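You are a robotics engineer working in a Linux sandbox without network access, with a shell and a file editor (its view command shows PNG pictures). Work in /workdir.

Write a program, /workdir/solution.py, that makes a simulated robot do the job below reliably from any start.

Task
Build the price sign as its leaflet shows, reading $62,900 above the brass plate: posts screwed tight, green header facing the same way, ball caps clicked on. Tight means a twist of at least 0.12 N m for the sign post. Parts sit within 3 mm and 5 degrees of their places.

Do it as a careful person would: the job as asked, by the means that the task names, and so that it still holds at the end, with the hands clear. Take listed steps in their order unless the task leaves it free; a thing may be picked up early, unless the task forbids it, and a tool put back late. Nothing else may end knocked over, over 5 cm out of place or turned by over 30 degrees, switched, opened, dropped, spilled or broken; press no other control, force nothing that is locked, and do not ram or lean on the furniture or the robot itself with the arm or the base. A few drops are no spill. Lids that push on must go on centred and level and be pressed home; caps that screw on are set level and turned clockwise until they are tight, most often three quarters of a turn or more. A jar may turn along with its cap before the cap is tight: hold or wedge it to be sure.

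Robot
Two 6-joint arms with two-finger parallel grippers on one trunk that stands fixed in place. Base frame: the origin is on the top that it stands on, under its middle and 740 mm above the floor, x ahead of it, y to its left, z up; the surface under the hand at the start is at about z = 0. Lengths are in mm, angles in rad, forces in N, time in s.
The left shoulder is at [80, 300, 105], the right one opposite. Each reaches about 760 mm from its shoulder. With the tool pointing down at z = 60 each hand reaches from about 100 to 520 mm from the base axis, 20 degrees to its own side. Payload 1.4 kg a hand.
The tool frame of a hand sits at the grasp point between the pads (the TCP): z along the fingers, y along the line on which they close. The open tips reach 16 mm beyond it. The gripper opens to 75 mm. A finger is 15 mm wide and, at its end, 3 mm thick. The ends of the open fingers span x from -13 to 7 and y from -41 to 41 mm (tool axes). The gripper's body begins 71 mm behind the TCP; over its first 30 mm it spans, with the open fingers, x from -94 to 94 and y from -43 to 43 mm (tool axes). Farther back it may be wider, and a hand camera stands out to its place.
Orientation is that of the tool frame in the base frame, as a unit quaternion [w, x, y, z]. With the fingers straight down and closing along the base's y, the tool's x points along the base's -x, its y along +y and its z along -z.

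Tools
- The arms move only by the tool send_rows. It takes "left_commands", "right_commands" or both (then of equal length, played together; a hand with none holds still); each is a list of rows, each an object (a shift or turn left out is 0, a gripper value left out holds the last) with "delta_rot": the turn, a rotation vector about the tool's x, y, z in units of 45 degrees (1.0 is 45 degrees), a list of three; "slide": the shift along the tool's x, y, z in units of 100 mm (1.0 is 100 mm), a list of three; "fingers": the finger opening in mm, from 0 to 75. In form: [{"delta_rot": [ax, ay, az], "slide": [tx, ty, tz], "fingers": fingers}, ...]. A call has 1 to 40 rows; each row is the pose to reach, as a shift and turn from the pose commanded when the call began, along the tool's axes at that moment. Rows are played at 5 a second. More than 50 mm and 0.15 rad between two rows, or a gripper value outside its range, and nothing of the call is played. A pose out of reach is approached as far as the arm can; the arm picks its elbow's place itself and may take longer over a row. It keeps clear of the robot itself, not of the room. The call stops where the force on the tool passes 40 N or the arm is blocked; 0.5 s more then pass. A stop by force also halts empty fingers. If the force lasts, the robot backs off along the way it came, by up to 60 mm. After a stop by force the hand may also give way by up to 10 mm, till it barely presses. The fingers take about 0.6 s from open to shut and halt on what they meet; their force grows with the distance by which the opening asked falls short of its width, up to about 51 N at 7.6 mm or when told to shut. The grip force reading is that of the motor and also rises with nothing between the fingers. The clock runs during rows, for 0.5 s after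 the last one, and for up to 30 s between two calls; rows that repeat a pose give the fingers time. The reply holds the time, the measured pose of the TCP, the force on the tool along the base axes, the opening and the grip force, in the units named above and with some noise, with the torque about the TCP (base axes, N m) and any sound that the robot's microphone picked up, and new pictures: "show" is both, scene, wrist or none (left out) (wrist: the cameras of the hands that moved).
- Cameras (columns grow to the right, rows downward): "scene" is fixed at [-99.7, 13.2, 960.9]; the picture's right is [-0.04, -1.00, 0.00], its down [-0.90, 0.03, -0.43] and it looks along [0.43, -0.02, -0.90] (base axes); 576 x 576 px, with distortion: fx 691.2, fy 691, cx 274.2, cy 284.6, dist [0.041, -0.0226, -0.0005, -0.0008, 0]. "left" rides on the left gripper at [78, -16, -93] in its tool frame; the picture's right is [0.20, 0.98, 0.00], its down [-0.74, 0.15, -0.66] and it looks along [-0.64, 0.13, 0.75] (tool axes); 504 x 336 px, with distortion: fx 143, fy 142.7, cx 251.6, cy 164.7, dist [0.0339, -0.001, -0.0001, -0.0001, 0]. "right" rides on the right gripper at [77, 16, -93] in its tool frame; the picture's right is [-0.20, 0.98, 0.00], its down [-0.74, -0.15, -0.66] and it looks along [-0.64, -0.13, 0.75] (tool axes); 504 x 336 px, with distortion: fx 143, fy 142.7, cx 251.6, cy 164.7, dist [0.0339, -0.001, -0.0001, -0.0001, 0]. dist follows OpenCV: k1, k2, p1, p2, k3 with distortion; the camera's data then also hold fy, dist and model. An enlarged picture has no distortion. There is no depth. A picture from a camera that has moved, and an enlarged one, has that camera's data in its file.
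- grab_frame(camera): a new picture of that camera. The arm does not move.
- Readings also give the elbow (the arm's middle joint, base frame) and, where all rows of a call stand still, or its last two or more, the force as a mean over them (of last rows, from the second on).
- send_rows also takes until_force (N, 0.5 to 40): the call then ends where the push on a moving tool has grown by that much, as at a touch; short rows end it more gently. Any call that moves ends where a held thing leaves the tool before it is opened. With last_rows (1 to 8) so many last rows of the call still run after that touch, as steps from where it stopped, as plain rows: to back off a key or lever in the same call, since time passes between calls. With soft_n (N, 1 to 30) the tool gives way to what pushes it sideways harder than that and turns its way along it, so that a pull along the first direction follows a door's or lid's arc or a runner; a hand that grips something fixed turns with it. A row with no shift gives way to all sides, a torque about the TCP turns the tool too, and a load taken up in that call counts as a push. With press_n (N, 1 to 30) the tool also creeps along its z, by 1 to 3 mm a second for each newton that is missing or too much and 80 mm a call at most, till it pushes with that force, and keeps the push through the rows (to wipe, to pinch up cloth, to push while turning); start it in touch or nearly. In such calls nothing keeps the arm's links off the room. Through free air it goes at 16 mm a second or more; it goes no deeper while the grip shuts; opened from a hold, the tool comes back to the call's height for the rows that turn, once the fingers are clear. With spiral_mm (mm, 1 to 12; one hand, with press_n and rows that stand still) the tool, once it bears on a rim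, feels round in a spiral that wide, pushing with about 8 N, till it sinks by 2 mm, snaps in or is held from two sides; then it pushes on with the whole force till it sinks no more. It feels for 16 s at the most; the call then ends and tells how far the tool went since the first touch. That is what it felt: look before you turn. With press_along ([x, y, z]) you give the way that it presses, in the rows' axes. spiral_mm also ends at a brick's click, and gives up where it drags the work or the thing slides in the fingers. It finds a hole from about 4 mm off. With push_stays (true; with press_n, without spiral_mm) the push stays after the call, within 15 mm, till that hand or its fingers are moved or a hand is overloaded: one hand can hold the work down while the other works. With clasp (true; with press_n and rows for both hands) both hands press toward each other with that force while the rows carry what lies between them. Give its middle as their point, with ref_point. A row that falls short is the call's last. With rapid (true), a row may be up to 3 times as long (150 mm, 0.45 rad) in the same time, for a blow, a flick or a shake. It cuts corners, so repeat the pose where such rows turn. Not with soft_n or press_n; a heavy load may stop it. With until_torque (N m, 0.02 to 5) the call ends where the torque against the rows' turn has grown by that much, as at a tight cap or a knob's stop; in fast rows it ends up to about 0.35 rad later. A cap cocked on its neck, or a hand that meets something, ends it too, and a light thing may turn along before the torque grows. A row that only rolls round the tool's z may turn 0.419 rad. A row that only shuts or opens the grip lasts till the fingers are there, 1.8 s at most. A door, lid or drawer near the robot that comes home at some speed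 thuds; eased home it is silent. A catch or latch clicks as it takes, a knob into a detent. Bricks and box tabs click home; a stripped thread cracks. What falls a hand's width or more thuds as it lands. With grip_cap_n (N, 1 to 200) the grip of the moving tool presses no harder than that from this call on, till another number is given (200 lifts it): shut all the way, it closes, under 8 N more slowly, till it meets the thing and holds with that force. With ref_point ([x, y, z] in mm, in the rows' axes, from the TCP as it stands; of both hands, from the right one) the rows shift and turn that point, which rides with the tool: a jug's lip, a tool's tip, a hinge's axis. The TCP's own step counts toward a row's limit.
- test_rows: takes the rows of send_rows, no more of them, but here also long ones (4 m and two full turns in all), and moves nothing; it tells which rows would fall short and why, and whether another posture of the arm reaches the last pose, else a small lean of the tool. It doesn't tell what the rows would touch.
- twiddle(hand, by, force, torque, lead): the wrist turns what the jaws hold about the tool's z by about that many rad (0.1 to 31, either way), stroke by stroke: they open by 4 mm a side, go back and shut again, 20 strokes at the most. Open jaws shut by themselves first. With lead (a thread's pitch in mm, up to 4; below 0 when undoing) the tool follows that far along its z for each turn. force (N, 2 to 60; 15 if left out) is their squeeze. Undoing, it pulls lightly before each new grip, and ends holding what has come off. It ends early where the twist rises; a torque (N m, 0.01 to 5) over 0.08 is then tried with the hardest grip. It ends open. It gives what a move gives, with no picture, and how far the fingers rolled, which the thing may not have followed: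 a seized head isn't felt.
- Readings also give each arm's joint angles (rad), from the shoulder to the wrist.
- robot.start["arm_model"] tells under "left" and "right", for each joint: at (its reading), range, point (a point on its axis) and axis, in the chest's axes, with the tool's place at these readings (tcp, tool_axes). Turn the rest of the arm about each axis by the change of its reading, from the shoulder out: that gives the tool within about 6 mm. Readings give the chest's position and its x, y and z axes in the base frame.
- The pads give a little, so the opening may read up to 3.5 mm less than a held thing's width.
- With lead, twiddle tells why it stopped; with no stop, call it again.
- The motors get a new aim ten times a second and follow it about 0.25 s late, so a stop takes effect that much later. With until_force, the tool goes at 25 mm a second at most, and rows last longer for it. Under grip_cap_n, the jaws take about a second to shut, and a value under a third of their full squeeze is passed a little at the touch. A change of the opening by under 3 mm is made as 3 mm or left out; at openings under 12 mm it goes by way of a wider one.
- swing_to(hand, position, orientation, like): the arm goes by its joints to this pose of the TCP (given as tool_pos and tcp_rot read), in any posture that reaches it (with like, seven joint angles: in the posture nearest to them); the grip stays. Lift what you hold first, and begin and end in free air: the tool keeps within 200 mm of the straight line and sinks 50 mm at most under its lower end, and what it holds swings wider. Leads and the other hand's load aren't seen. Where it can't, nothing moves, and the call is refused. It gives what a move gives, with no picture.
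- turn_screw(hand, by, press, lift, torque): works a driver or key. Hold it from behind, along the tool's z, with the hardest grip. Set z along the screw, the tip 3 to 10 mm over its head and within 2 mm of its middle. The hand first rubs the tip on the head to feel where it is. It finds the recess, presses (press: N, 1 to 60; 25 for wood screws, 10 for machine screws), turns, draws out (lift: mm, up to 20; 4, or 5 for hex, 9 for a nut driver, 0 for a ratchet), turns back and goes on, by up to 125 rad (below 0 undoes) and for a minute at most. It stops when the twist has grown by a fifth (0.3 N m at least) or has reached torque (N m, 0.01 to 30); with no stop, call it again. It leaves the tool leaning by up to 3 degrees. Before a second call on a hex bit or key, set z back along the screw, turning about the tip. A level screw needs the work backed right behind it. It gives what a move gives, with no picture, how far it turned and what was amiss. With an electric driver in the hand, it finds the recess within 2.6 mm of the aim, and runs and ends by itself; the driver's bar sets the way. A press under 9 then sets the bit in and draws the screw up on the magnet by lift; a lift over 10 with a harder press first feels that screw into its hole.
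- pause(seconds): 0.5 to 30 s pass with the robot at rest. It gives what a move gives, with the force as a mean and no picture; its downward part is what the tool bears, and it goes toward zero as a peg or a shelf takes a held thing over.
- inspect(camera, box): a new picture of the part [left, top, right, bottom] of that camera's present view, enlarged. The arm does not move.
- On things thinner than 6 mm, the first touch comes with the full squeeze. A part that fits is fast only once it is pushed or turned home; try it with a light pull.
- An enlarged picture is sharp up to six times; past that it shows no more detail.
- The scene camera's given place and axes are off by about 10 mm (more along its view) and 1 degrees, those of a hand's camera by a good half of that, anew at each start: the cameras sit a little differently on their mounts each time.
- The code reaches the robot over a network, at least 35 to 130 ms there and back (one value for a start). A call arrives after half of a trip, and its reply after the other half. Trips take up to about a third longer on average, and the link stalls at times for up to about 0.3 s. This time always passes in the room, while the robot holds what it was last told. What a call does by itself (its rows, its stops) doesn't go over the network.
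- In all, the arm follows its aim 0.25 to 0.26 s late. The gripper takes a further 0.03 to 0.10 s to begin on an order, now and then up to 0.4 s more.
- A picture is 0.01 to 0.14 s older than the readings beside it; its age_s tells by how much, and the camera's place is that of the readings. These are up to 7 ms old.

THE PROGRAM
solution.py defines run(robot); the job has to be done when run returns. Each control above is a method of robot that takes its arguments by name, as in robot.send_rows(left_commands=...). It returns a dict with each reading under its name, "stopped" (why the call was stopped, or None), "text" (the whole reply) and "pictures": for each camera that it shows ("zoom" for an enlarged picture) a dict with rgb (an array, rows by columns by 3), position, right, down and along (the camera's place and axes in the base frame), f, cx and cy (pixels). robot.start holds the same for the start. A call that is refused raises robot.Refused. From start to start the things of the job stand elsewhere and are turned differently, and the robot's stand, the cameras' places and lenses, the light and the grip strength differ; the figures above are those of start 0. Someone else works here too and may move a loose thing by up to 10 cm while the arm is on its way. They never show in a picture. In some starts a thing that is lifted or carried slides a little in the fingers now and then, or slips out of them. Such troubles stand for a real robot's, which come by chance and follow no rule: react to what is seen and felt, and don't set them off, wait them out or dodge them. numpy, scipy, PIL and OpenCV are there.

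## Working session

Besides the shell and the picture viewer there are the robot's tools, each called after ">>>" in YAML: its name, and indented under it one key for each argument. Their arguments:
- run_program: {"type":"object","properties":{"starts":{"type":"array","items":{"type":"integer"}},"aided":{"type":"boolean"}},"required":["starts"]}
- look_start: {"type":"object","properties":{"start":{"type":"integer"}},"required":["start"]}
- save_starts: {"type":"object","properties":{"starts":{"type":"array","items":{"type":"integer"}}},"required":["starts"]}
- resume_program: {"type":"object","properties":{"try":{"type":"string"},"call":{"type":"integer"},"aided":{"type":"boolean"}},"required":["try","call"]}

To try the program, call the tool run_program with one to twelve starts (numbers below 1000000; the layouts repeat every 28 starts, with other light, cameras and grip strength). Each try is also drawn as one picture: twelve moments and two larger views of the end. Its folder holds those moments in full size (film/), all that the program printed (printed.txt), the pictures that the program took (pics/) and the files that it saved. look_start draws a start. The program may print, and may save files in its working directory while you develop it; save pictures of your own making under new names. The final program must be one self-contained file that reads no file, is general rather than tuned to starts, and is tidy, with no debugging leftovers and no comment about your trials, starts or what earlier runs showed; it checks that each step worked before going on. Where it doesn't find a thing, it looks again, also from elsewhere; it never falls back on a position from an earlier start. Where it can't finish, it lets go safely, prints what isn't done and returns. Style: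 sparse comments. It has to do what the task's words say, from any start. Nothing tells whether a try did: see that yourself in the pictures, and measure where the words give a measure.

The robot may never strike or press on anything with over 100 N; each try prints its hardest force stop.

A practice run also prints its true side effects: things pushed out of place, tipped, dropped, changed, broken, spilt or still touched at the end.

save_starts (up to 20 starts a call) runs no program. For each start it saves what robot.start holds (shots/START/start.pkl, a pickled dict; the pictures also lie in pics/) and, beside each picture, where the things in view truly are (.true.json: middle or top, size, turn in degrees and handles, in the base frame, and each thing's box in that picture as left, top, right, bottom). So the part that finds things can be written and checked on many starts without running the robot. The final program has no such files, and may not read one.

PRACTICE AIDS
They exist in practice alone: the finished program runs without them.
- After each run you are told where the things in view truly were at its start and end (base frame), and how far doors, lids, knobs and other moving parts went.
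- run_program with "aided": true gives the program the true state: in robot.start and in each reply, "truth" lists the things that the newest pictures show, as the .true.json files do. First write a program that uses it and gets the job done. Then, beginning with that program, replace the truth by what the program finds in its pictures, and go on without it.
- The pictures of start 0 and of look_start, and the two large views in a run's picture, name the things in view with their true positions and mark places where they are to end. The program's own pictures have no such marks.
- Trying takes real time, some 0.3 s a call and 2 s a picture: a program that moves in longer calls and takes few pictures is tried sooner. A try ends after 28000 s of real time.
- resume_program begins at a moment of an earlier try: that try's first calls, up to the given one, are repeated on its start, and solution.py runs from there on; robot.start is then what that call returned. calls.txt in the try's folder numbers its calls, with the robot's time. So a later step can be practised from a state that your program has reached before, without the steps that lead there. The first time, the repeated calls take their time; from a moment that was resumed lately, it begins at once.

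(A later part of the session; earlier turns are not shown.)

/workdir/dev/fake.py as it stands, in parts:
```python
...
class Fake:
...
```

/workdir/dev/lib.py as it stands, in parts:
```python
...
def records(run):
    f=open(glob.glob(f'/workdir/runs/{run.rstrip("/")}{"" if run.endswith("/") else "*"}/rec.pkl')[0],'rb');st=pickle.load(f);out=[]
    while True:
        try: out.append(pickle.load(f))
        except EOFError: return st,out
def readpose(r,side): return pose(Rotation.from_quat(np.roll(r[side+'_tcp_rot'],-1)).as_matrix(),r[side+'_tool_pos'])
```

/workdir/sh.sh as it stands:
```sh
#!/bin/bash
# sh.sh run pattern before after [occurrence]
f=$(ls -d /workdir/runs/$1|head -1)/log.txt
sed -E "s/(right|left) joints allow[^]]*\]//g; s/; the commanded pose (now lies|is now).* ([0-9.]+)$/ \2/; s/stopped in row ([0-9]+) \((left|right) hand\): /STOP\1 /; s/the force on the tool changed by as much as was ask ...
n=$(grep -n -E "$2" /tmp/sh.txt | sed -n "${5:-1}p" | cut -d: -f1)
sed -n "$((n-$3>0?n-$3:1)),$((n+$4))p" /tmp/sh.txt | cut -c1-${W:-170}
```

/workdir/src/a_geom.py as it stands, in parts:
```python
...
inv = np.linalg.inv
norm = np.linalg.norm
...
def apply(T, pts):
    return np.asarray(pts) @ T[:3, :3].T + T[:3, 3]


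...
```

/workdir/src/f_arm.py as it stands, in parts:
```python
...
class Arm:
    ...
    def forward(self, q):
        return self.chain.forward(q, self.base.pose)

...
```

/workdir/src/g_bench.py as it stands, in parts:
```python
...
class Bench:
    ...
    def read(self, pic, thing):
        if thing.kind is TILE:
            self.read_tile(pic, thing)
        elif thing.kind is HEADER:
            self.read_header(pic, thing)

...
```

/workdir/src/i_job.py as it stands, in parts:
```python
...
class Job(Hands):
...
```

View /workdir/v/a.png

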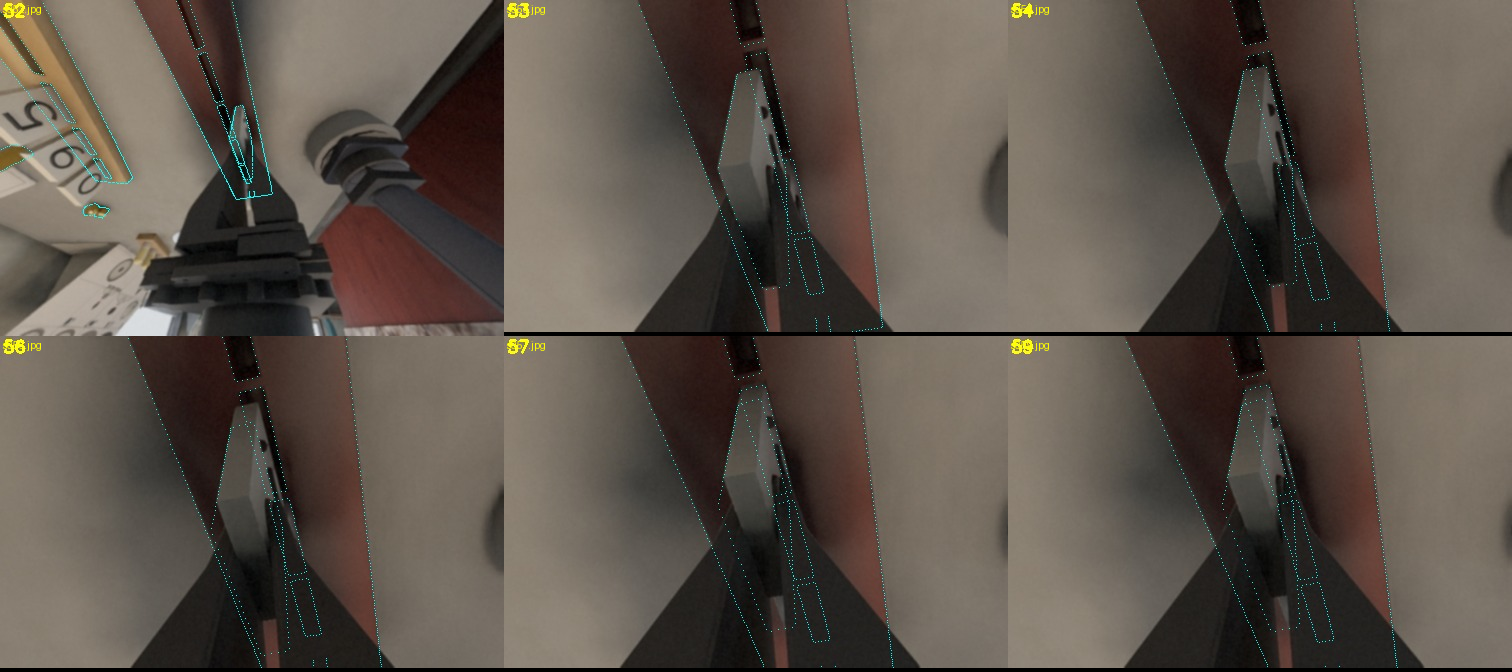

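```bash
cd /workdir && export SKIP="snap| err|saw|8r at|^ (left|right) [0-9]r at"; W=125 ./sh.sh 021_start87 "STEP left cap" 0 22 1; echo; W=125 ./sh.sh 021_start84 "STEP right cap" 0 60 1
```

```text
STEP left cap
 right 17r at [ 350.9 -321. 264.3] F [-0.8 -0.2 -2.4] gap 29.6 606.6
 right 16r at [ 151. -550.9 258.8] F [1.1 0.4 1.1] gap 29.6 610.4
PICK cap left 11 [454.2 223. 10.4]
 left 14r at [375.9 423.8 225. ] F [-3.3 -0.5 -2.6] gap 46.8 614.1
 left 13 rows {show: wrist} at [442.9 245.9 54.6] F [ 1.3 -0.1 1.3] gap 46.8 617.3
 left 5 rows {until_force: 15} at [442.4 244.2 19. ] F [ 1.1 0.1 -0.1] gap 46.8 620.3
 left 3 rows {grip_cap_n: 200} at [442. 243.8 18.5] F [-0.6 0.1 0.2] gap 22.8 622.7
PUT cap left [300. -30. 10.4]
 left 20 rows {show: wrist} at [288.9 -7.8 35.8] F [-1.3 0.6 0.6] gap 22.8 641.9
 left 4 rows {until_force: 6} at [288.2 -10.1 18.9] F [ 1.5 -2.6 2.7] gap 22.8 STOP4 force 647.1
 left [ 0.07 -1. 0.76 0.09] [-0.9 -0.4 -0. ]
 left 2 rows {until_force: 8} at [288.3 -10.1 18.8] F [-0.1 0.2 1.3] gap 22.8 STOP2 force 648.4
 left [ 0.2 -0.93 0.55 0.12] [-0.9 -0.3 -0. ]
 rel [-0.79 0.9 -0.17 0. 0. -0. ]
 left [-0.66 -0.66 0.77 -0.03] [-0.2 -0.9 -0. ]
 left 15r at [393. 309.6 240.8] F [-0.3 0.2 -1. ] gap 44.8 655.5
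 left 14r at [145. 547. 258.6] F [-0.1 0.8 2.6] gap 44.8 658.9
 #472 test_rows right hand would fall short: row 20 (row 20: joint 6 at its end ; short by 25.0 mm and 3.351 rad; another pos
PICK cap right 6 [300.2 -29.8 10.4]
 right 17r at [ 387.3 -307.2 192.3] F [-2.3 0.1 -2.6] gap 47.6 663.1
 right 17 rows {show: wrist} at [287.9 -8. 50.2] F [-3.3 -3.9 -0.7] gap 47.6 667.1
 right 5 rows {until_force: 15} at [287.4 -7.2 20.5] F [-0.3 0.3 0.4] gap 47.6 670.5

STEP right cap
PICK cap right 4 [ 147.2 -300.6 10.4]
 right 16r at [ 253.1 -306.3 258.1] F [-0.5 0. -0.4] gap 48.2 731.5
 right 16 rows {show: wrist} at [ 173.2 -304. 52.3] F [-1. -0.5 0.4] gap 48.2 735.3
 right 5 rows {until_force: 15} at [ 176. -299.2 19.4] F [ 1.8 -0.9 5. ] gap 48.1 738.6
 right 3 rows {grip_cap_n: 200} at [ 174.8 -299.2 19.6] F [ 1.4 -0.2 2.1] gap 22.9 741.0
PUT cap right [ 204. -223.9 107.8]
 right 18 rows {show: wrist} at [ 196.6 -225. 163.3] F [0.9 0. 2. ] gap 22.9 746.6
 right 8 rows {until_force: 6} at [ 199.9 -224.5 147.6] F [ 0.2 0.2 -2.3] gap 22.9 STOP4 force 751.9
 left [ 1.45 -0.68 10.98 0.15] [-1. -0.6 1.1]
 left [ 2.8 0.73 11.11 0.14] [-1.7 0.9 2.2]
 left [ 0.35 0.42 11.07 0.32] [-0.2 0.4 0.3]
 left [ 0.88 -0.05 10.13 0.08] [-0.6 0. 0.7]
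 left [ 0.98 -0.67 8.63 -0.08] [-0.7 -0.6 0.8]
 left [ 1.89 0.86 10.82 -0.36] [-1.1 1. 1.4]
 left [-1.28 0.4 11.25 -0.15] [ 0.8 0.3 -1. ]
 left [-1.47 -0.55 11.21 -0.04] [ 0.9 -0.6 -1.1]
 left [-1.07 -2.5 11.19 -0.15] [ 0.5 -2.6 -0.7]
 left [-1.18 2.06 11.18 0.28] [ 0.9 2. -1. ]
 left [-1.03 -1.44 11.07 0.09] [ 0.6 -1.5 -0.8]
 left [ 1.13 1.42 10.88 -0.11] [-0.6 1.5 0.8]
 left [-1.96 0.67 10.8 0.02] [ 1.3 0.6 -1.5]
 left [ 1.19 -0.92 10.42 -0.22] [-0.8 -0.8 0.9]
 left [ 0.42 -2.75 11.08 -0.22] [-0.5 -2.7 0.4]
 left [-1.27 1.36 11.08 0.19] [ 0.9 1.3 -1. ]
 left [ 0.18 2.26 11.17 0.08] [0. 2.3 0.1]
 left [-3.12 1.21 11.27 0.19] [ 2.1 1. -2.4]
 left [ 1.92 -0.83 9.2 0.19] [-1.3 -0.7 1.5]
 left [ 1.4 -0.93 9.89 -0.38] [-0.9 -0.8 1.1]
 left [-2.56 -1.71 10.92 -0.27] [ 1.5 -1.9 -1.9]
 left [-2.56 -1.71 10.92 -0.27] [ 1.5 -1.9 -1.9]
 right 9 rows {until_force: 6} at [ 199.6 -223.5 148. ] F [-0.4 0.2 -0.4] gap 22.9 STOP5 force 800.7
 left [ 0.15 -0.05 11.47 0.59] [-0.1 -0. 0.1]
 left [ 0.48 -0.56 8.4 0.33] [-0.3 -0.5 0.4]
 right 5 rows {until_force: 6} at [ 200.3 -224.6 138.8] F [-0.9 -0.1 -1. ] gap 22.9 STOP5 force 804.4
 left [ 1.15 -1.3 2.35 0.22] [-0.8 -1.2 0.9]
 right 11 rows {until_force: 26} at [ 218.8 -222.6 135. ] F [-6.3 -0.8 22.2] gap 22.8 807.2
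 left [23.13 1.1 -0.61 -1.92] [-11.7 3.6 19.7]
 RETRIED cap [0.27, 0.93]
 left [20.67 -1.38 -0.59 -3.63] [-10.7 0.9 17.7]
 left [20.67 -1.38 -0.59 -3.63] [-10.7 0.9 17.7]
 right 7 rows {until_force: 6} at [ 192.7 -226.2 136.3] F [-0.3 -1.4 -0.3] gap 22.8 STOP5 force 814.6
 left [-9.17 -3.47 0.49 2.21] [ 5.8 -3.5 -7.1]
 right 12 rows {until_force: 26} at [ 200.7 -225.7 132.9] F [-5.4 -3.7 19.5] gap 22.8 817.6
 left [ 1.96 -1.61 -2.38 2.11] [-1.3 -1.6 1.5]
 RETRIED cap [0.13, 0.9]
 left [-0.84 -3.76 -1.98 1.95] [ 0.1 -3.7 -1. ]
 rel [-0.67 -3.79 -1.98 -0.05 -0.01 0.03]
 left [-0.84 -3.76 -1.98 1.95] [ 0.1 -3.7 -1. ]
 right 16r at [ 144. -550.6 259.2] F [ 1.4 -1.8 2.5] gap 44.7 825.5
PICK cap left 4 [ 205.2 -222.8 107.8]
 left 19r at [481.3 187. 281.2] F [-2.1 0.7 -1.4] gap 48.1 830.0
 #601 send_rows left hand OOR: row 18 (row 18: the arm would meet the other arm; short by 20.0 mm and 0.0 rad) 
 left 19 rows {show: wrist} at [ 202.8 -219.9 198.1] F [ 0.7 -4.9 1.4] gap 48.1 834.1
 #602 send_rows left hand OOR: row 1 (row 1: the arm would meet the other arm; short by 9.0 mm and 0.0 rad) 
TROUBLE the left arm fell short
 left 19r at [481.6 232.7 277.3] F [-0.4 0.7 -1.5] gap 48.1 839.7
slid plinth [-6.5 -0.8 0. ]
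 RETRIED plinth [0.51, 0.96]
slid rack [0. 0. 0.]
 left 24 rows {show: wrist} at [175.6 45.9 231.3] F [0.7 0. 2.2] gap 48.1 850.2
```

```bash
cd /workdir && cat > dev/ev.py <<'E'
# ev.py run a b name : per call truth of a named thing near the hand
exec(open('/workdir/dev/lib.py').read())
run=sys.argv[1];s,R=records(run);a,b=int(sys.argv[2]),int(sys.argv[3]);name=sys.argv[4]
for i,(n,k,r) in enumerate(R[:b]):
    if i+1<a or n!='send_rows' or not isinstance(r,dict): continue
    side='left' if 'left_commands' in k else 'right'
    p=np.array(r[side+'_tool_pos'])
    c=sorted([t for t in r.get('truth') or [] if name in t['name']],key=lambda t:norm(t['centre']-p))[:1]
    pl=[t for t in r.get('truth') or [] if t['name']=='sign plinth']
    print(i+1,len(k[side+'_commands']),k.get('until_force',''),p,np.round(r[side+'_wrist_force']),r[side+'_finger_gap'],r.get('heard',''),*[(t['centre'],t['tilt']) for t in c],*[t['centre'][:2] for t in pl])
E
python3 dev/ev.py 021_start84/ 584 600 cap; grep -c snap runs/021_start84/calls.txt; grep -n "heard" runs/021_start84/log.txt | cut -c1-150
```

```text
584 11 26 [ 226. -220.  132.] [-6. -1. 22.] 22.8 snap ([231.0, -219.0, 130.0], 9) [181.0, -64.0]
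586 6  [ 212.8 -219.8  135.4] [-0. -3. -6.] 22.8  ([217.0, -222.0, 128.0], 2) [179.0, -64.0]
588 3  [ 197.1 -221.3  140.1] [  1.   1. -10.] 22.9  ([201.0, -223.0, 131.0], 1) [173.0, -65.0]
590 2  [ 198.4 -221.   140.4] [  1.   0. -12.] 22.9  ([202.0, -223.0, 131.0], 1) [173.0, -65.0]
592 7 6 [ 199.5 -223.   135. ] [-0. -1. -0.] 22.8  ([204.0, -224.0, 127.0], 0) [174.0, -65.0]
593 12 26 [ 207.5 -222.5  131.5] [-5. -4. 20.] 22.8  ([213.0, -223.0, 129.0], 4) [175.0, -65.0]
595 3  [ 197.5 -222.6  118.4] [-0.  1.  4.] 44.9  ([204.0, -224.0, 127.0], 0) [174.0, -65.0]
596 5  [ 190.3 -225.3  158.8] [-0. -0. -2.] 44.7  ([204.0, -224.0, 127.0], 0) [174.0, -65.0]
598 16  [ 157.8 -549.9  262.4] [ 1. -2.  2.] 44.7  ([204.0, -224.0, 127.0], 0) [174.0, -65.0]
600 19  [489.2 184.  287.9] [-2.  1. -1.] 48.1  ([144.0, 94.0, 127.0], 0) [174.0, -65.0]
0
1555:   #530 send_rows right joints allow a turn about the tool's z of: [2.269, -1.92] heard: snap stopped in row 14 (right hand): the force on the to
1713:   #584 send_rows right joints allow a turn about the tool's z of: [1.047, -0.349] heard: snap
```

```bash
cd /workdir && export SKIP="snap| err|saw|8r at|^ (left|right) [0-9]+r at|^ left \[|rows \{|rel|slid|test_rows"; W=125 ./sh.sh 021_start87 "STEP left cap" 0 32 1; echo; W=125 ./sh.sh 021_start104 "STEP right cap" 0 14 1;  echo; W=125 ./sh.sh 021_start86 "STEP left cap" 0 34 1
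```

```text
STEP left cap
PICK cap left 11 [454.2 223. 10.4]
PUT cap left [300. -30. 10.4]
PICK cap right 6 [300.2 -29.8 10.4]
PUT cap right [ 99.4 156.9 107.8]
TROUBLE the cap would not go into its place
 RETRIED plinth [0.61, 0.6, 0.61, 0.52]
SIGNS [0, 9, 5, $, 2, 0, 3, 6] heading
STEP left cap
PUT cap right [ 270. -270. 10.4]
PICK cap right 4 [ 269.9 -269. 10.4]
PUT cap right [ 99.6 156.3 107.8]
TROUBLE the right arm was stopped: STOP6 the held thing left the tool; the commanded pose is now the measured one
DROPPED cap
 RETRIED plinth [0.62, 0.59, 0.58, 0.58]
small cap 7346 0.92 [ 297. -214. 10.] [ 0.84 -0.54 0.09]
SIGNS [0, 9, 5, $, 2, 0, 3, 6] heading
STEP left cap
PICK cap right 6 [ 296.7 -213.8 10.4]
PUT cap right [ 99.5 156.3 107.8]
 RETRIED cap [0.46, 0.6, 0.6, 0.46, 0.48, 0.58, 0.55, 0.11, 0.14, 0.65]
 RETRIED cap [0.48, 0.52, 0.48, 0.7, 0.54, 0.48, 0.3, 0.44, 0.25, 0.27]
 RETRIED cap [0.59, 0.54, 0.62, 0.49, 0.35, 0.2, 0.38, 0.29, 0.59, 0.33]
 RETRIED cap [0.6, 0.6, 0.57, 0.58, 0.32, 0.64, 0.6, 0.62, 0.58, 0.43]
 #674 send_rows heard: pop STOP8 force; the commanded pose now lies on the rows line, as far along as the tool got
 RETRIED cap [0.62, 0.67, 0.75, 0.67, 0.66, 0.59, 0.39, 0.55, 0.23, 0.08]
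 RETRIED cap [0.64, 0.59, 0.68, 0.71, 0.71, 0.71, 0.59, 0.39, 0.58, 0.64]
TROUBLE the cap would not go into its place
 RETRIED plinth [0.58, 0.59, 0.59, 0.59]
SIGNS [0, 9, 5, $, 2, 0, 3, 6] heading
STEP left cap
TROUBLE no way was found to bring the cap to its place
 RETRIED plinth [0.6, 0.56, 0.56, 0.56]

STEP right cap
BARRED [array([ 1.39, 0.94, 1.05, 0.39, 1.36, -0.18])]
BARRED [array([-0.68, -0.33, 2.61, 1.06, 1.43, 0.69])]
BARRED [array([1.43, 0.92, 1.08, 0.36, 1.59, 0.06])]
BARRED [array([-0.09, 0.19, 2.33, 1.16, 1.56, 0.04])]
BARRED [array([ 1.41, -1.3 , 2.92, 0.41, 2.91, 0.45]), array([-0.4 , -0.52, 2.64, 1.04, 1.58, 0.7 ])]
PICK cap right 8 [ 145.8 -284.1 10.4]
 RETRIED cap [0.44, 0.68, 0.67, 0.68]
 RETRIED cap [0.01, 0.38, 0.68, 0.38, 0.13, 0.0, 0.53, 0.23, 0.31, 0.12]
PUT cap right [ 224.4 -209.1 107.8]
 #1176 send_rows right hand OOR: row 6 (row 6: the arm would meet the robots body; short by 8.0 mm and 0.087 rad) 
 #1177 send_rows right hand OOR: row 1 (row 1: the arm would meet the robots body; short by 13.0 mm and 0.122 rad) 
 RETRIED cap [0.6, 0.68, 0.63, 0.72, 0.67, 0.59, 0.47, 0.57, 0.0, 0.45]
 #1178 send_rows right hand OOR: row 1 (row 1: the arm would meet the robots body; short by 7.0 mm and 0.122 rad) 
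TROUBLE the right arm fell short

STEP left cap
PICK cap left 5 [491.9 347.1 10.4]
 RETRIED cap [0.62, 0.94]
 RETRIED cap [0.41, 0.86]
PUT cap left [267.7 179.6 107.8]
 RETRIED plinth [0.53, 0.52, 0.48, 0.52]
 RETRIED plinth [0.52, 0.57, 0.56, 0.59]
 RETRIED plinth [0.47, 0.54, 0.56, 0.59]
PICK cap left 0 [267.2 177. 111.3]
TROUBLE the cap is not where it was
 RETRIED plinth [0.39, 0.63, 0.64, 0.63]
 RETRIED cap [0.57, 0.95]
SIGNS [0, 9, 5, $, 2, 0, 3, 6] heading
STEP left cap
PICK cap left 0 [267.6 179. 111.3]
 FINAL [-0.06 0.23 1.78 -0. 0. 0.26]
STEP right cap
PICK cap right 8 [121. -60.5 10.4]
PUT cap right [ 231. -142. 107.8]
 RETRIED plinth [0.23, 0.38, 0.44, 0.43]
 RETRIED cap [0.64, 0.92]
TROUBLE the cap would not go into its place
 RETRIED plinth [0.3, 0.58, 0.58, 0.61]
SIGNS [0, 9, 5, $, 2, 0, 3, 6] heading
STEP right cap
PUT cap right [ 239. -139.7 107.8]
 RETRIED plinth [0.25, 0.28, 0.26, 0.38]
 RETRIED cap [0.38, 0.61, 0.55, 0.51, 0.5, 0.56, 0.67, 0.25, 0.03, 0.37]
PICK cap right 0 [ 239.5 -140.4 109.7]
 FINAL [0.26 0.38 2.35 0. 0. 2.88]
 RETRIED plinth [0.63, 0.61, 0.62, 0.54]
```

```bash
cd /workdir && export SKIP=" err|saw|8r at|^ (left|right) [0-9]+r at"; W=125 ./sh.sh 021_start87 "PUT cap right . 99.4" 0 18 1; python3 dev/ev.py 021_start87/ 478 492 cap;  W=125 ./sh.sh 021_start86 "PUT cap right . 231" 0 32 1
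```

```text
PUT cap right [ 99.4 156.9 107.8]
 right 13 rows {show: wrist} at [104. 151.5 160.8] F [1.8 3. 0.2] gap 22.8 681.3
 snap 157 right
 snap 158 right
 snap 159 right
 snap 160 right
 right 8 rows {until_force: 6} at [102.1 154.7 149.6] F [-1. -1.6 -1.1] gap 22.8 STOP5 force 687.1
 left [-2.21 1.17 13.9 0.42] [-1.2 0.4 2.1]
 left [-1.81 0.02 12.56 0.35] [-0.7 1.1 1.3]
 left [-1.84 1.1 12.28 0.5 ] [-1.1 0.2 1.8]
 left [-1.63 1.46 12.2 0.36] [-1.1 -0.2 1.9]
 left [-0.76 0.87 12.42 0.2 ] [-0.6 -0.2 1. ]
 left [-0.05 0.28 12.21 0.17] [-0.1 -0.2 0.2]
 left [-0.19 -0.61 12.25 0.21] [ 0.1 0.6 -0.2]
 left [ 0.85 1.08 12.19 0.04] [-0. -1.4 -0. ]
 left [ 0.57 -1.67 12.27 -0.02] [ 0.8 1. -1.2]
 left [-1.02 -1.38 12.42 0.09] [0. 1.7 0. ]
 left [ 0.71 0.11 12.24 0.05] [ 0.2 -0.5 -0.4]
 left [ 1.85 -0.23 12.36 -0.06] [ 0.8 -0.9 -1.4]
479 1  [287.1  -5.4  17.9] [-1.  0.  4.] 47.6  ([298.0, -14.0, 12.0], 84) [168.0, 9.0]
480 3  [287.   -5.9  17.8] [-1. -1.  2.] 22.8  ([298.0, -14.0, 12.0], 84) [168.0, 9.0]
481 3  [287.2  -6.1  30.4] [ 0.  0. -2.] 22.8  ([298.0, -15.0, 23.0], 83) [168.0, 9.0]
484 13  [230.   72.1 231.4] [-1. -4. -4.] 22.8  ([238.0, 68.0, 216.0], 45) [168.0, 9.0]
485 13  [105.9 152.7 170.5] [2. 3. 0.] 22.8  ([107.0, 154.0, 148.0], 1) [168.0, 9.0]
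486 1  [106.8 154.8 173.2] [-0. -1. -1.] 22.8  ([107.0, 156.0, 152.0], 1) [168.0, 9.0]
488 2  [106.2 154.7 165.3] [2. 3. 0.] 22.8  ([106.0, 156.0, 143.0], 1) [168.0, 9.0]
490 2  [106.2 155.9 161.8] [2. 2. 0.] 22.8  ([107.0, 157.0, 140.0], 1) [168.0, 9.0]
492 8 6 [104.3 156.1 159.4] [-1. -2. -1.] 22.8  ([107.0, 158.0, 138.0], 1) [168.0, 9.0]
PUT cap right [ 231. -142. 107.8]
 right 21 rows {show: wrist} at [ 228.3 -146.8 160.2] F [-0.7 -0.9 0.7] gap 23.0 866.0
 snap 202 right
 snap 203 right
 RETRIED plinth [0.23, 0.38, 0.44, 0.43]
 snap 204 right
 snap 205 right
 snap 206 right
 snap 207 right
 right 8 rows {until_force: 6} at [ 230. -146.2 145.5] F [-4.8 -1.3 0.3] gap 23.0 STOP4 force 873.2
 left [ 0.1 0.36 11.56 0.06] [-0.1 0.1 0.3]
 left [ 0.14 1.67 11. 0.16] [-0.5 0.8 1.4]
 left [ 2.84 0.88 12.23 0.01] [-0.8 -1.8 2.2]
 left [ 0.92 -0.54 12.57 -0.06] [-0. -1.1 0.1]
 left [-0.48 -0.07 12.51 0.2 ] [ 0.1 0.4 -0.3]
 left [-0.08 -1.28 12.31 -0. ] [ 0.4 -0.7 -1. ]
 left [-1.2 0.04 12.56 0.06] [ 0.2 1. -0.6]
 left [-1.57 1.56 11.93 0.19] [-0.1 2.2 0.4]
 left [ 3.11 -0.56 12.1 -0.27] [-0.5 -2.9 1.3]
 left [-1.43 -0.85 12.46 -0.08] [ 0.5 0.7 -1.4]
 left [ 0.23 0.92 10.91 0.08] [-0.3 0.3 0.8]
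 left [ 2.79 -1.07 12.21 -0.17] [-0.3 -2.9 0.7]
 left [-0.11 0.8 10.18 0.11] [-0.2 0.6 0.6]
 left [ 1.65 -1.54 11.99 -0.11] [ 0.1 -2.2 -0.3]
 left [-1.51 0.01 6.5 0.06] [ 0.3 1.2 -0.8]
 right 5 rows {until_force: 6} at [ 228.8 -146. 137.3] F [-2.1 -1.1 -0.7] gap 23.0 STOP5 force 905.3
 left [-1.21 0.39 3.34 0.13] [ 0.1 1.2 -0.3]
 right 12 rows {until_force: 26} at [ 238.1 -141.8 136.4] F [-3.7 -1.5 -1.2] gap 23.0 STOP12 force 908.2
 left [9.97 5.99 3. 0.03] [-2.7 -4.7 10.3]
 snap 208 right
 snap 209 right
 RETRIED cap [0.64, 0.92]
 snap 210 right
```

```bash
cd /workdir && export SKIP=" err|8r at|^ (left|right) [0-9]+r at|rows \{"; for s in 85 108; do W=125 ./sh.sh 021_start$s "DROPPED" 0 26 1 | grep -A3 -B1 "small\|glyph\|taper" | head -16; done; python3 - <<'E'
exec(open('/workdir/dev/lib.py').read())
for s,nm in (('85','zero'),('108','nine')):
    st,R=records(f'021_start{s}/')
    for n,k,r in R[::-1]:
        if isinstance(r,dict) and (t:=[t for t in r.get('truth') or [] if nm in t['name'] and t['centre'][2]<30]): print(t);break
E
```

```text
 snap 104 scene
small tile 28864 0.88 [532. -74. 4.] [-0.1 -1. 0. ]
 snap 105 scene
small tile 29053 0.58 [260. 425. 4.] [0.96 0.29 0. ]
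 snap 106 scene
small tile 23002 0.56 [300. 196. 4.] [1. 0.1 0. ]
 snap 107 scene
 glyph [(0.28, 7), (0.23, 1), (0.22, 0)]
 glyph [(0.14, $), (0.13, 2), (0.12, 8)]
 taper 1.865448
 snap 108 scene
 saw {plinth: 0.93, rack: 0.77, header: 0.59, post: 1.0, cap: 0.7}
 saw {plinth: 0.93, rack: 0.77, header: 0.59, post: 1.0, cap: 0.7}
 snap 86 scene
small tile 29123 0.95 [529. -76. 4.] [-0.05 -1. 0. ]
 snap 87 scene
 glyph [(0.2, 6), (0.2, 5), (0.19, 8)]
 glyph [(0.14, $), (0.13, 8), (0.13, 5)]
 taper 1.6324997
 snap 88 scene
 saw {plinth: 0.96, rack: 0.81, header: 0.96, post: 0.78, cap: 0.96}
 snap 89 left
[{'name': 'zero tile', 'centre': [330.0, 200.0, 14.0], 'size': [42.0, 9.0, 66.0], 'yaw': -85.0, 'tilt': 108, 'foot_top_z': [-1.0, 29.0]}]
[{'name': 'nine tile', 'centre': [288.0, -312.0, 12.0], 'size': [42.0, 9.0, 66.0], 'yaw': 98.0, 'tilt': 72, 'foot_top_z': [-3.0, 27.0]}]
```

View /workdir/runs/021_start108/film.png

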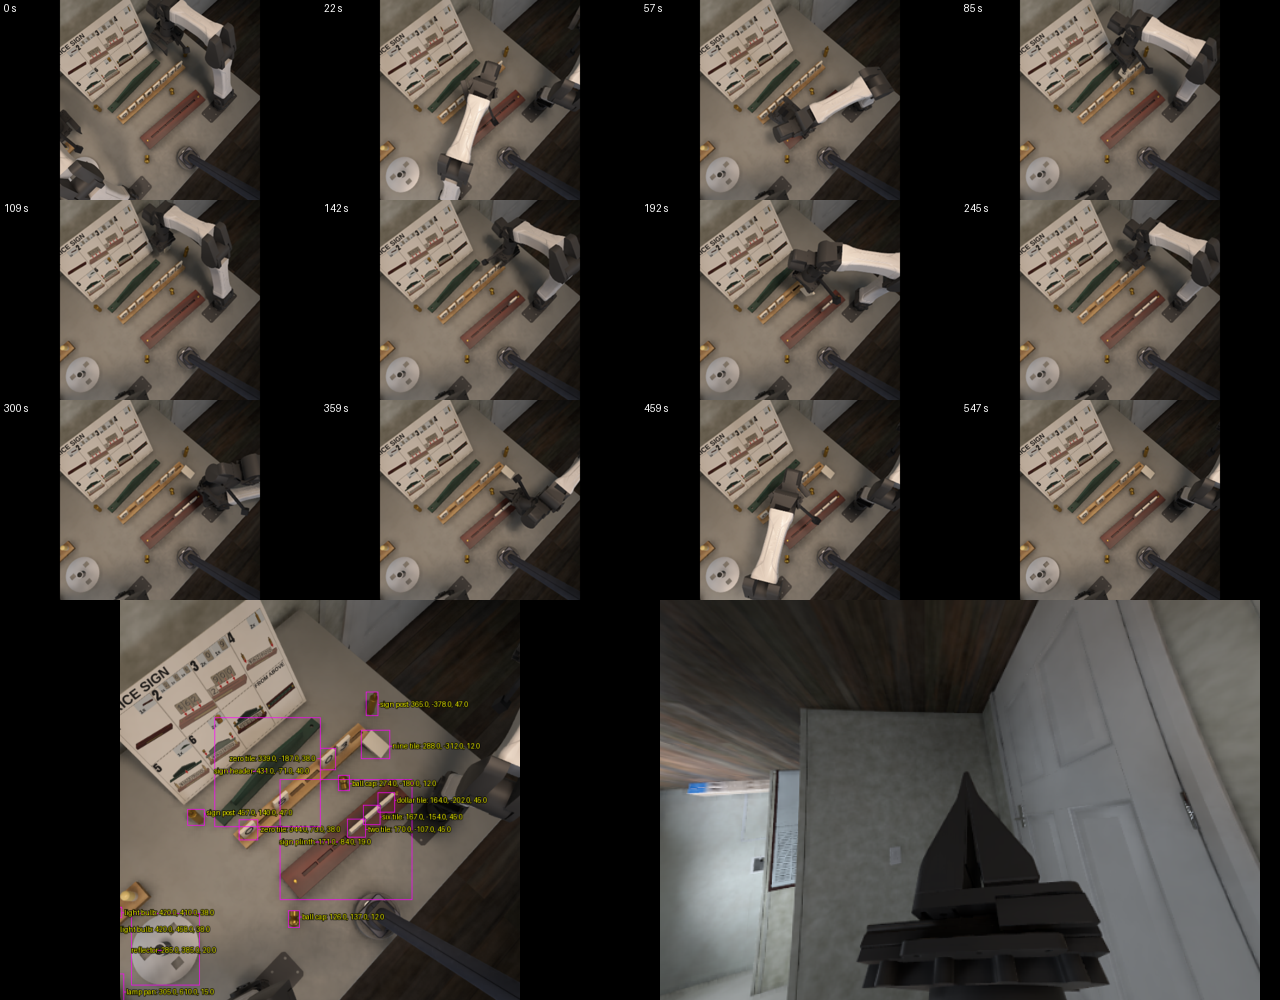

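```bash
cd /workdir && cat > dev/sl.py <<'E'
# slides of held things, from the true boxes in the wrist pictures
exec(open('/workdir/dev/lib.py').read())
import os
for run in sorted(glob.glob('/workdir/runs/0[12]*_start*')):
    if not os.path.exists(run+'/rec.pkl') or os.path.basename(run)<sys.argv[1]: continue
    s,R=records(os.path.basename(run)+'/')
    if not s.get('truth'): continue
    gap={'left':75,'right':75};last={};holds=0;out=[];P={}
    for i,(n,k,r) in enumerate(R):
        if not isinstance(r,dict): continue
        if n=='send_rows':
            side='left' if 'left_commands' in k else 'right'
            g=r[side+'_finger_gap']
            if abs(g-gap[side])>3: last.pop(side,None)
            gap[side]=g;P[side]=readpose(r,side)
            if 'left the tool' in (r['stopped'] or ''): out.append(f'DROP@{i+1}')
            if not 5<g<26 or 'until_force' in k or len(k[side+'_commands'])==8 or 'until_torque' in k: last.pop(side,None);continue
            c=[t for t in r.get('truth') or [] if any(w in t['name'] for w in('tile','header','sign post','cap')) and norm(t['centre']-P[side][:3,3])<45]
            if not c: continue
            t=min(c,key=lambda t:norm(t['centre']-P[side][:3,3]))
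            rel=apply(inv(P[side]),t['centre'])
            if side in last and last[side][0]==t['name']:
                d=rel-last[side][1]
                if norm(d)>7: out.append(f"{t['name'][:6]}@{i+1}:{d.round().astype(int).tolist()}")
            last[side]=(t['name'],rel)
    print(os.path.basename(run),len(R),*out[:8])
E
python3 dev/sl.py 017 | cut -c1-250
```

```text
018_start29 906 zero t@221:[-7, -1, 3] sign h@554:[0, -13, 1] sign h@555:[6, 9, -1] sign h@580:[2, 2, 7] sign h@666:[4, -1, 6] ball c@723:[6, -4, -3] ball c@808:[-4, 7, -6] ball c@809:[-1, 8, 7]
018_start31 428 dollar@123:[-7, 5, -4] dollar@124:[8, 2, 0] dollar@134:[-8, 1, 0] dollar@226:[7, -1, 0] dollar@236:[-8, 1, 0] dollar@337:[-7, 3, 0] dollar@428:[7, 0, 0]
018_start33 559 nine t@119:[7, 1, 8] zero t@179:[11, 5, 4] ball c@447:[-16, -10, -7] ball c@448:[5, -10, -1]
018_start34 727 nine t@120:[0, -1, 8] zero t@204:[-9, 1, 0] sign p@233:[-4, 7, 0] sign p@320:[6, -2, -6] sign p@321:[-3, 9, 6] sign p@330:[1, -8, -3] sign p@354:[-3, 6, 5] sign h@612:[-5, 0, 10]
018_start40 126
018_start44 575 sign p@192:[-7, 0, 6] sign p@306:[-5, -3, 5] sign h@410:[-7, 3, 5] ball c@458:[8, 1, -5]
018_start48 845 dollar@49:[-5, 4, 5] six ti@107:[-10, 6, 5] six ti@193:[9, -7, -9] six ti@194:[-7, -10, 5] six ti@204:[9, 7, -3] six ti@237:[-10, 5, 6] two ti@274:[-7, 4, 2] nine t@329:[-6, -17, 0]
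018_start52 827 sign p@280:[2, -5, -7] sign p@419:[3, 11, 1] sign p@507:[-1, -11, 1] sign p@508:[8, -6, -1] sign p@516:[-12, 5, -3] sign p@539:[7, 9, 2] sign p@626:[-4, -10, 1] sign p@627:[9, -7, -1]
020_start56 203 DROP@89
020_start57 703 zero t@223:[-7, 0, 4] sign p@415:[-2, 1, 12] sign h@556:[7, 2, -1]
020_start59 314 six ti@59:[8, -6, 4]
020_start62 608 zero t@200:[-8, 5, -1] sign h@449:[-5, 0, 6] sign h@474:[16, -4, -3] sign h@475:[4, 5, -6] ball c@500:[-8, -7, -1] ball c@526:[3, -3, -7] ball c@593:[3, 9, 4] ball c@594:[-6, 16, 6]
020_start67 655 dollar@42:[-20, 21, 2] dollar@68:[13, 0, -1] dollar@69:[4, 9, 0] six ti@94:[10, -3, 0] six ti@95:[6, 6, 1] two ti@149:[11, -5, -1] two ti@150:[7, 6, 0] nine t@177:[8, 8, -8]
020_start68 718 dollar@43:[-6, 5, 2] nine t@174:[1, 10, 1] nine t@175:[9, -1, -5] zero t@258:[1, 8, -1] sign p@391:[2, 7, -1] sign h@491:[5, 8, 0]
020_start76 738 dollar@52:[-6, 4, 5] six ti@80:[-10, 6, 4] two ti@111:[-7, 4, 2] nine t@139:[4, -2, 6] nine t@140:[-2, 7, -2] zero t@197:[8, 5, 9] sign p@249:[3, 2, 6] sign p@363:[-3, 6, 0]
020_start80 599 ball c@42:[-3, -7, -3]
021_start101 623 six ti@88:[0, 5, 7] sign h@476:[3, 4, -8] sign h@477:[-8, 2, -1] sign h@542:[-5, -4, 8]
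021_start104 1291 dollar@60:[-6, 3, 5] six ti@85:[-10, 6, 4] two ti@181:[10, -6, -8] two ti@182:[-8, -10, 6] two ti@200:[6, 18, -1] two ti@206:[-5, -4, 0] two ti@244:[-7, 5, 2] two ti@315:[10, -6, -8]
021_start108 334 DROP@188
021_start84 833 nine t@146:[4, 11, 4] zero t@203:[10, 12, 2] sign p@230:[8, 14, 1] ball c@479:[14, 12, 3]
021_start85 378 nine t@228:[-8, 1, 2] DROP@254
021_start86 751 zero t@232:[5, 5, 3] ball c@604:[1, 0, -11] ball c@686:[0, -2, 7]
021_start87 782 dollar@60:[5, -4, 3] six ti@85:[7, -4, 4] sign p@326:[-1, -9, 0] ball c@485:[7, -2, -2] ball c@569:[-8, 1, 2] ball c@583:[-8, -1, 0] ball c@586:[1, -8, 0] ball c@591:[0, 9, -3]
021_start96 981 dollar@100:[-7, 5, 1] nine t@240:[2, 7, -1] nine t@241:[7, 2, -2] zero t@334:[4, 7, -4] sign h@597:[8, -7, 1] sign h@605:[-10, 2, 2] sign h@613:[-7, 2, -3] sign h@614:[13, 0, 0]
```

```bash
cd /workdir && cat src/c_chain.py; cat dev/replay.py; cat dev/fake.py
```

```text
# ---------------------------------------------------------------- kinematics

class Chain:
    """The kinematics of one arm as its model gives them; all methods take batches."""

    JOINTS = [0, 1, 3, 4, 5, 6]

    def __init__(self, start, side):
        model = start["arm_model"][side]
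        chest = pose(np.array(start["chest axes"], float).T, start["chest position"])
        self.at = np.array(model["at"])[self.JOINTS]
        self.limits = np.array(model["range"])[self.JOINTS].T
        self.points = apply(chest, np.array(model["point"])[self.JOINTS])
        self.axes = unit(np.array(model["axis"])[self.JOINTS] @ chest[:3, :3].T)
        self.home = pose(upright(chest[:3, :3] @ np.array(model["tool_axes"]).T), apply(chest, model["tcp"]))
        p, a = self.points, self.axes
        self.wrist = p[5] + a[5] * ((p[4] - p[5]) @ a[5])

    def forward(self, q, base=np.eye(4)):
        """The tool's pose, and a point and the direction of each joint's axis."""
        q = np.asarray(q, float)
        T = np.broadcast_to(base, q.shape[:-1] + (4, 4))
        points, axes = [], []
        for j, (p, a) in enumerate(zip(self.points, self.axes)):
            points.append(T[..., :3, :3] @ p + T[..., :3, 3])
            axes.append(T[..., :3, :3] @ a)
            angle, K = (q[..., j] - self.at[j])[..., None, None], skew(a)
            link = np.zeros(T.shape)
            link[..., :3, :3] = np.eye(3) + np.sin(angle) * K + (1 - np.cos(angle)) * (K @ K)
            link[..., :3, 3], link[..., 3, 3] = p - link[..., :3, :3] @ p, 1
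            T = T @ link
        return T @ self.home, np.stack(points, -2), np.stack(axes, -2)

    def inverse(self, T):
        """Joint angles with the elbow up; not a number where the pose is out of reach."""
        p, a = self.points, self.axes
        ahead = unit(np.cross(a[1], Z))
        side = np.cross(Z, ahead)
        move = T @ inv(self.home)
        wrist = move[..., :3, :3] @ self.wrist + move[..., :3, 3] - p[0]
        bearing = np.arctan2(wrist @ side, wrist @ ahead)
        c, s = np.cos(bearing), np.sin(bearing)
        roll = move[..., :3, :3] @ a[5]

        def plane(v):
            return v @ ahead + 1j * v[..., 2]

        def turned(v):
            return c * (v @ ahead) + s * (v @ side) + 1j * v[..., 2]

        pitch = -np.angle(turned(roll) / plane(a[5]))
        across = np.arcsin(np.clip(c * (roll @ side) - s * (roll @ ahead), -1, 1))
        upper, fore = plane(p[2] - p[1]), plane(p[3] - p[2])
        span = turned(wrist) - plane(self.wrist - p[3]) * np.exp(-1j * pitch) - plane(p[1] - p[0])
        cosine = (abs(span) ** 2 - abs(upper) ** 2 - abs(fore) ** 2) / (2 * abs(upper) * abs(fore))
        elbow = np.arccos(np.where(abs(cosine) < 0.985, cosine, np.nan)) + np.angle(fore / upper)
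        with np.errstate(invalid="ignore"):
            shoulder = -np.angle(span / (upper + fore * np.exp(-1j * elbow)))
        q = self.at + np.stack([bearing * np.sign(a[0, 2]), shoulder, elbow, pitch - shoulder - elbow,
                                (across - np.arcsin(a[5] @ side)) * np.sign(np.cross(a[4], a[5]) @ side), 0 * c], -1)
        short = self.forward(q)[0]
        q[..., 5] += np.sign(a[5] @ self.home[:3, 2]) * np.arctan2((short[..., :3, 1] * T[..., :3, 0]).sum(-1),
                                                                  (short[..., :3, 0] * T[..., :3, 0]).sum(-1))
        return q

    def margin(self, q):
        return np.nan_to_num(np.minimum(q - self.limits[0], self.limits[1] - q).min(-1), nan=-9.)
exec(open('/workdir/dev/lib.py').read())
class Replay:
    """Feeds recorded replies to the program: moves in order, pictures from the same standstill."""
    class Refused(Exception): pass
    def __init__(s,run):
        s.start,s.rec=records(run);s.i=0;s.used=set()
    def block(s):
        j=s.i
        while j<len(s.rec) and s.rec[j][0]!='send_rows': j+=1
        return j
    def send_rows(s,**kw):
        j=s.block();n,k,r=s.rec[j];s.i=j+1
        assert ('left_commands' in k)==('left_commands' in kw),(j,'side')
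        return r
    def test_rows(s,**kw):
        for j in range(s.i,s.block()):
            if s.rec[j][0]=='test_rows' and j not in s.used: s.used.add(j);return s.rec[j][2]
        return {'text':'ok'}
    def grab_frame(s,camera):
        return next(r for n,k,r in s.rec[s.i:s.block()] if n=='grab_frame' and k['camera']==camera)
    def inspect(s,camera,box):
        c=[(np.abs(np.subtract(k['box'],box)).sum(),j) for j,(n,k,r) in enumerate(s.rec) if s.i<=j<s.block() and n=='inspect' and k['camera']==camera]
        return s.rec[min(c)[1]][2]
exec(open('/workdir/dev/lib.py').read())
import traceback
class Fake:
    class Refused(Exception): pass
    def __init__(s,n):
        s.start=pickle.load(open(f'/workdir/shots/{n}/start.pkl','rb'));s.r={k:v for k,v in s.start.items() if k.startswith(('left_','right_'))}
        s.T={a:readpose(s.start,a) for a in('left','right')};s.ch={a:Chain(s.start,a) for a in s.T};s.t=0;s.hard=0;s.width=0
    def test_rows(s,**k): return {'text':'ok'}
    def send_rows(s,**k):
        a='left' if 'left_commands' in k else 'right';rows=k[a+'_commands'];assert 1<=len(rows)<=40,len(rows)
        P=np.eye(4)
        for r in rows:
            D=pose(rot(np.array(r['delta_rot'])*np.pi/4),np.array(r['slide'])*100)
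            v=rotvec(inv(P)@D);pure=norm(D[:3,3])<1e-9 and norm(v[:2])<1e-9
            assert norm(D[:3,3]-P[:3,3])<50 and norm(v)<(0.419 if pure else 0.15),(D,P,v);P=D
            q=s.ch[a].inverse(s.T[a]@D);assert s.ch[a].margin(q)>-0.01 or k.get("until_force",0)>20,('limit',q)
        s.T[a]=s.T[a]@D;s.t+=len(rows)/5+.6;st=None
        if 'fingers' in r: s.r[a+'_finger_gap']=max(r['fingers'],s.width)if r['fingers']==0 else r['fingers']
        if k.get('until_torque',0)>.15:
            s.hard+=1
            if s.hard%6 in(5,0): st='torque'
        s.r[a+'_tool_pos']=s.T[a][:3,3];s.r[a+'_tcp_rot']=np.roll(Rotation.from_matrix(s.T[a][:3,:3]).as_quat(),1);s.r[a+'_joint angles']=np.insert(q,2,0)
        return dict(s.r,stopped=st,text='',pictures={},clock=s.t,heard='snap' if k.get('until_force',0)>30 or k.get('until_force')==26 and s.t%2<1 else '')
def place(b,n):
    tr=truth(n);g=lambda nm:[t for t in tr if t['name']==nm]
    F=lambda t:flat(*t['centre'][:2],t['yaw']*DEG)
    b.plinth.attach(b.belief,F(g('sign plinth')[0]),0);b.header.attach(b.belief,F(g('sign header')[0]),0)
    d=g('dollar tile')[0];b.rack.attach(b.belief,F(d)@shift(26),0)
    for t,o in zip(b.posts,g('sign post')): t.attach(b.belief,F(o),0)
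    for t,o in zip(b.caps,g('ball cap')):
        T=turn(Z,CAPYAW(o))@CAP.rests[0][0];T=shift(*(np.r_[o['centre'][:2],0]-apply(T,CAP.shape.centre)*[1,1,0]))@T;t.attach(b.belief,T,0)
    h=g('sign header')[0];yaw=h['yaw']*DEG;yaw=yaw if np.sin(yaw)<0 else yaw+np.pi
    b.leaflet.attach(b.belief,flat(*h['centre'][:2],yaw)@shift(100,85),0)
    for t,c in zip(b.tiles,'095$2036'): t.sign=None;t.true=c
    assert all(t.located for t in b.things),[t.name for t in b.things if not t.located]
def simulate(n,seed=0):
    global CAPYAW
    rng=np.random.default_rng(n+100*seed);CAPYAW=lambda o:rng.uniform(0,6.3) if seed else (o['yaw']+180)*DEG
    R=Fake(n);J=Job(R);b=J.bench;place(b,n);ev=[]
    b.shoot=lambda c,r=None:c.lens;b.zoom=lambda c,*a,**k:c.lens;b.observe=lambda pics,things,*a,**k:{t:1 for t in things};b.search=b.forget_moved=lambda p:None
    b.read=lambda p,t:setattr(t,'sign',getattr(t,'true',HEADING))
    truey=b.plinth.pose[:3,1].copy()
    if b.plinth.pose[1,0]>0: b.plinth.redefine(turn(Z,np.pi))
    b.shows_plate=lambda p:b.plinth.pose[:3,1]@truey>0
    pick=J.surround
    def p2(t,arm,k,h): R.width=t.kind.grasps[k].width;ev.append(f'{t.name[0]}{arm.name[0].upper()}{k}') if t.parent is not b.plinth else 0;pick(t,arm,k,h)
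    J.surround=p2
    t0=time.time()
    try: J.build()
    except Exception as e: print(n,'EXC',repr(e)[:200],traceback.format_exc().split('\n')[-5:-3] if not isinstance(e,Trouble) else '')
    print(n,' '.join(ev),'sim',round(R.t),'cpu',round(time.time()-t0),flush=True)
    return J
if __name__=='__main__':
    for n in eval(sys.argv[1]): simulate(n,int(sys.argv[2]) if len(sys.argv)>2 else 0)
```

```bash
cd /workdir && python3 - <<'E'
exec(open('/workdir/dev/lib.py').read())
st,R=records('021_start104/')
for i in (110,112,114):
    n,k,r=R[i]
    print(n,{a:b for a,b in k.items() if 'comm' not in a},[t for t in r['truth'] if 'two' in t['name']],{c:{a:b for a,b in p.items() if a not in('rgb',)} for c,p in r['pictures'].items()},list(r.keys()) if i==112 else '')
E
```

```text
send_rows {'show': 'wrist'} [{'name': 'two tile', 'centre': [147.0, -40.0, 75.0], 'size': [42.0, 9.0, 66.0], 'yaw': -74.0, 'tilt': 1, 'foot_top_z': [42.0, 108.0]}] {'right': {'position': array([ 165.7, -124.1,  195.9]), 'right': array([-0.99, -0.12,  0.01]), 'down': array([-0.08,  0.76,  0.64]), 'along': array([-0.09,  0.63, -0.77]), 'f': 143.0, 'cx': 251.6, 'cy': 164.7, 'fy': 142.7, 'dist': array([ 0.03, -0.  , -0.  , -0.  ,  0.  ]), 'model': 'radial', 'age_s': 0.121}} 
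send_rows {} [{'name': 'two tile', 'centre': [169.0, -33.0, 75.0], 'size': [42.0, 9.0, 66.0], 'yaw': -73.0, 'tilt': 1, 'foot_top_z': [42.0, 108.0]}] {} ['stopped', 'text', 'clock', 'left_tool_pos', 'left_tcp_rot', 'left_wrist_force', 'left_moment', 'left_finger_gap', 'left_grip_force', 'left_joint angles', 'left_elbow', 'right_tool_pos', 'right_tcp_rot', 'right_wrist_force', 'right_moment', 'right_finger_gap', 'right_grip_force', 'right_joint angles', 'right_elbow', "right joints allow a turn about the tool's z of", 'chest position', 'chest axes', 'truth', 'pictures']
send_rows {} [{'name': 'two tile', 'centre': [169.0, -32.0, 68.0], 'size': [42.0, 9.0, 66.0], 'yaw': -74.0, 'tilt': 0, 'foot_top_z': [35.0, 101.0]}] {} 
```

```bash
cd /workdir && grep -h "test_rows" runs/021_start104/log.txt runs/021_start96/log.txt | grep -v "every row" | cut -c1-700 | awk 'NR%9==1' | head -6; grep -ho "would meet [a-z' ]*" runs/02*/log.txt | sort | uniq -c; python3 - <<'E'
exec(open('/workdir/dev/fake.py').read().split("if __name__")[0])
R=Fake(12);J=Job(R)
for a in J.bench.arms: print(a.rest, a.forward(a.rest)[1].round())
print(R.start['arm_model']['left'])
E
```

```text
   #22 test_rows right hand would fall short: row 15 (row 15: joint 4 at its end (1 is at the shoulder); short by 19.0 mm and 4.555 rad; another posture of the arm reaches the last pose)
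   #901 test_rows left hand would fall short: row 27, 28, 29, 30, 31, 32, 33, 34 (row 27: joint 6 at its end (1 is at the shoulder); short by 2.0 mm and 2.758 rad; another posture of the arm reaches the last pose)
   #1005 test_rows right hand would fall short: row 27, 28 (row 27: joint 6 at its end (1 is at the shoulder); short by 2.0 mm and 1.955 rad; another posture of the arm reaches the last pose)
   #1065 test_rows right hand would fall short: row 15, 16, 17, 18, 19, 20 (row 15: joint 6 at its end (1 is at the shoulder); short by 11.0 mm and 3.142 rad; another posture of the arm reaches the last pose)
   #1240 test_rows right hand would fall short: row 18 (row 18: the arm would meet the robot's body; short by 7.0 mm and 5.585 rad; another posture of the arm reaches the last pose)
   #153 test_rows right hand would fall short: row 19, 20 (row 19: joint 6 at its end (1 is at the shoulder); short by 5.0 mm and 3.246 rad; another posture of the arm reaches the last pose)
      4 would meet the other arm
     74 would meet the robot's body
[-1.22 -0.36  1.67  1.13  1.57 -0.  ] [[ 60. 300.  64.]
 [ 67. 319. 105.]
 [ 35. 232. 352.]
 [111. 440. 472.]
 [137. 513. 441.]
 [135. 506. 389.]]
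[-1.22 -0.36  1.67  1.13  1.57  0.  ] [[  60. -300.   64.]
 [  67. -319.  105.]
 [  35. -232.  352.]
 [ 111. -440.  472.]
 [ 138. -514.  441.]
 [ 135. -506.  389.]]
{'at': [0.00384, 0.43005, 0.0, 1.30586, 1.40028, 1.56626, 0.00785], 'range': [[-2.58309, 3.01942], [-1.53589, 2.05949], [0.0, 0.0], [0.03491, 3.05433], [-1.53589, 1.53589], [0.03491, 3.10669], [-2.05949, 2.05949]], 'point': [[60.0, 300.0, -40.9], [80.0, 299.9, 0.0], [80.0, 299.9, 0.0], [190.1, 299.5, 240.0], [441.6, 298.5, 258.9], [481.5, 298.4, 185.2], [442.2, 298.4, 149.6]], 'axis': [[0.0, 0.0, -1.0], [0.0039, 1.0, 0.0], [0.0, 0.0, 0.0], [0.0039, 1.0, 0.0], [0.0039, 1.0, 0.0], [1.0, -0.0039, 0.0055], [-0.0055, 0.0046, 1.0]], 'slides': [False, False, False, False, False, False, False], 'tcp': [398.9, 297.6, 18.4], 'tool_axes': [[-1.0, -0.0039, -0.0055], [-0.0039, 1.0, -0.0046], [0.0055, -0.0046, -1.0]]}
```

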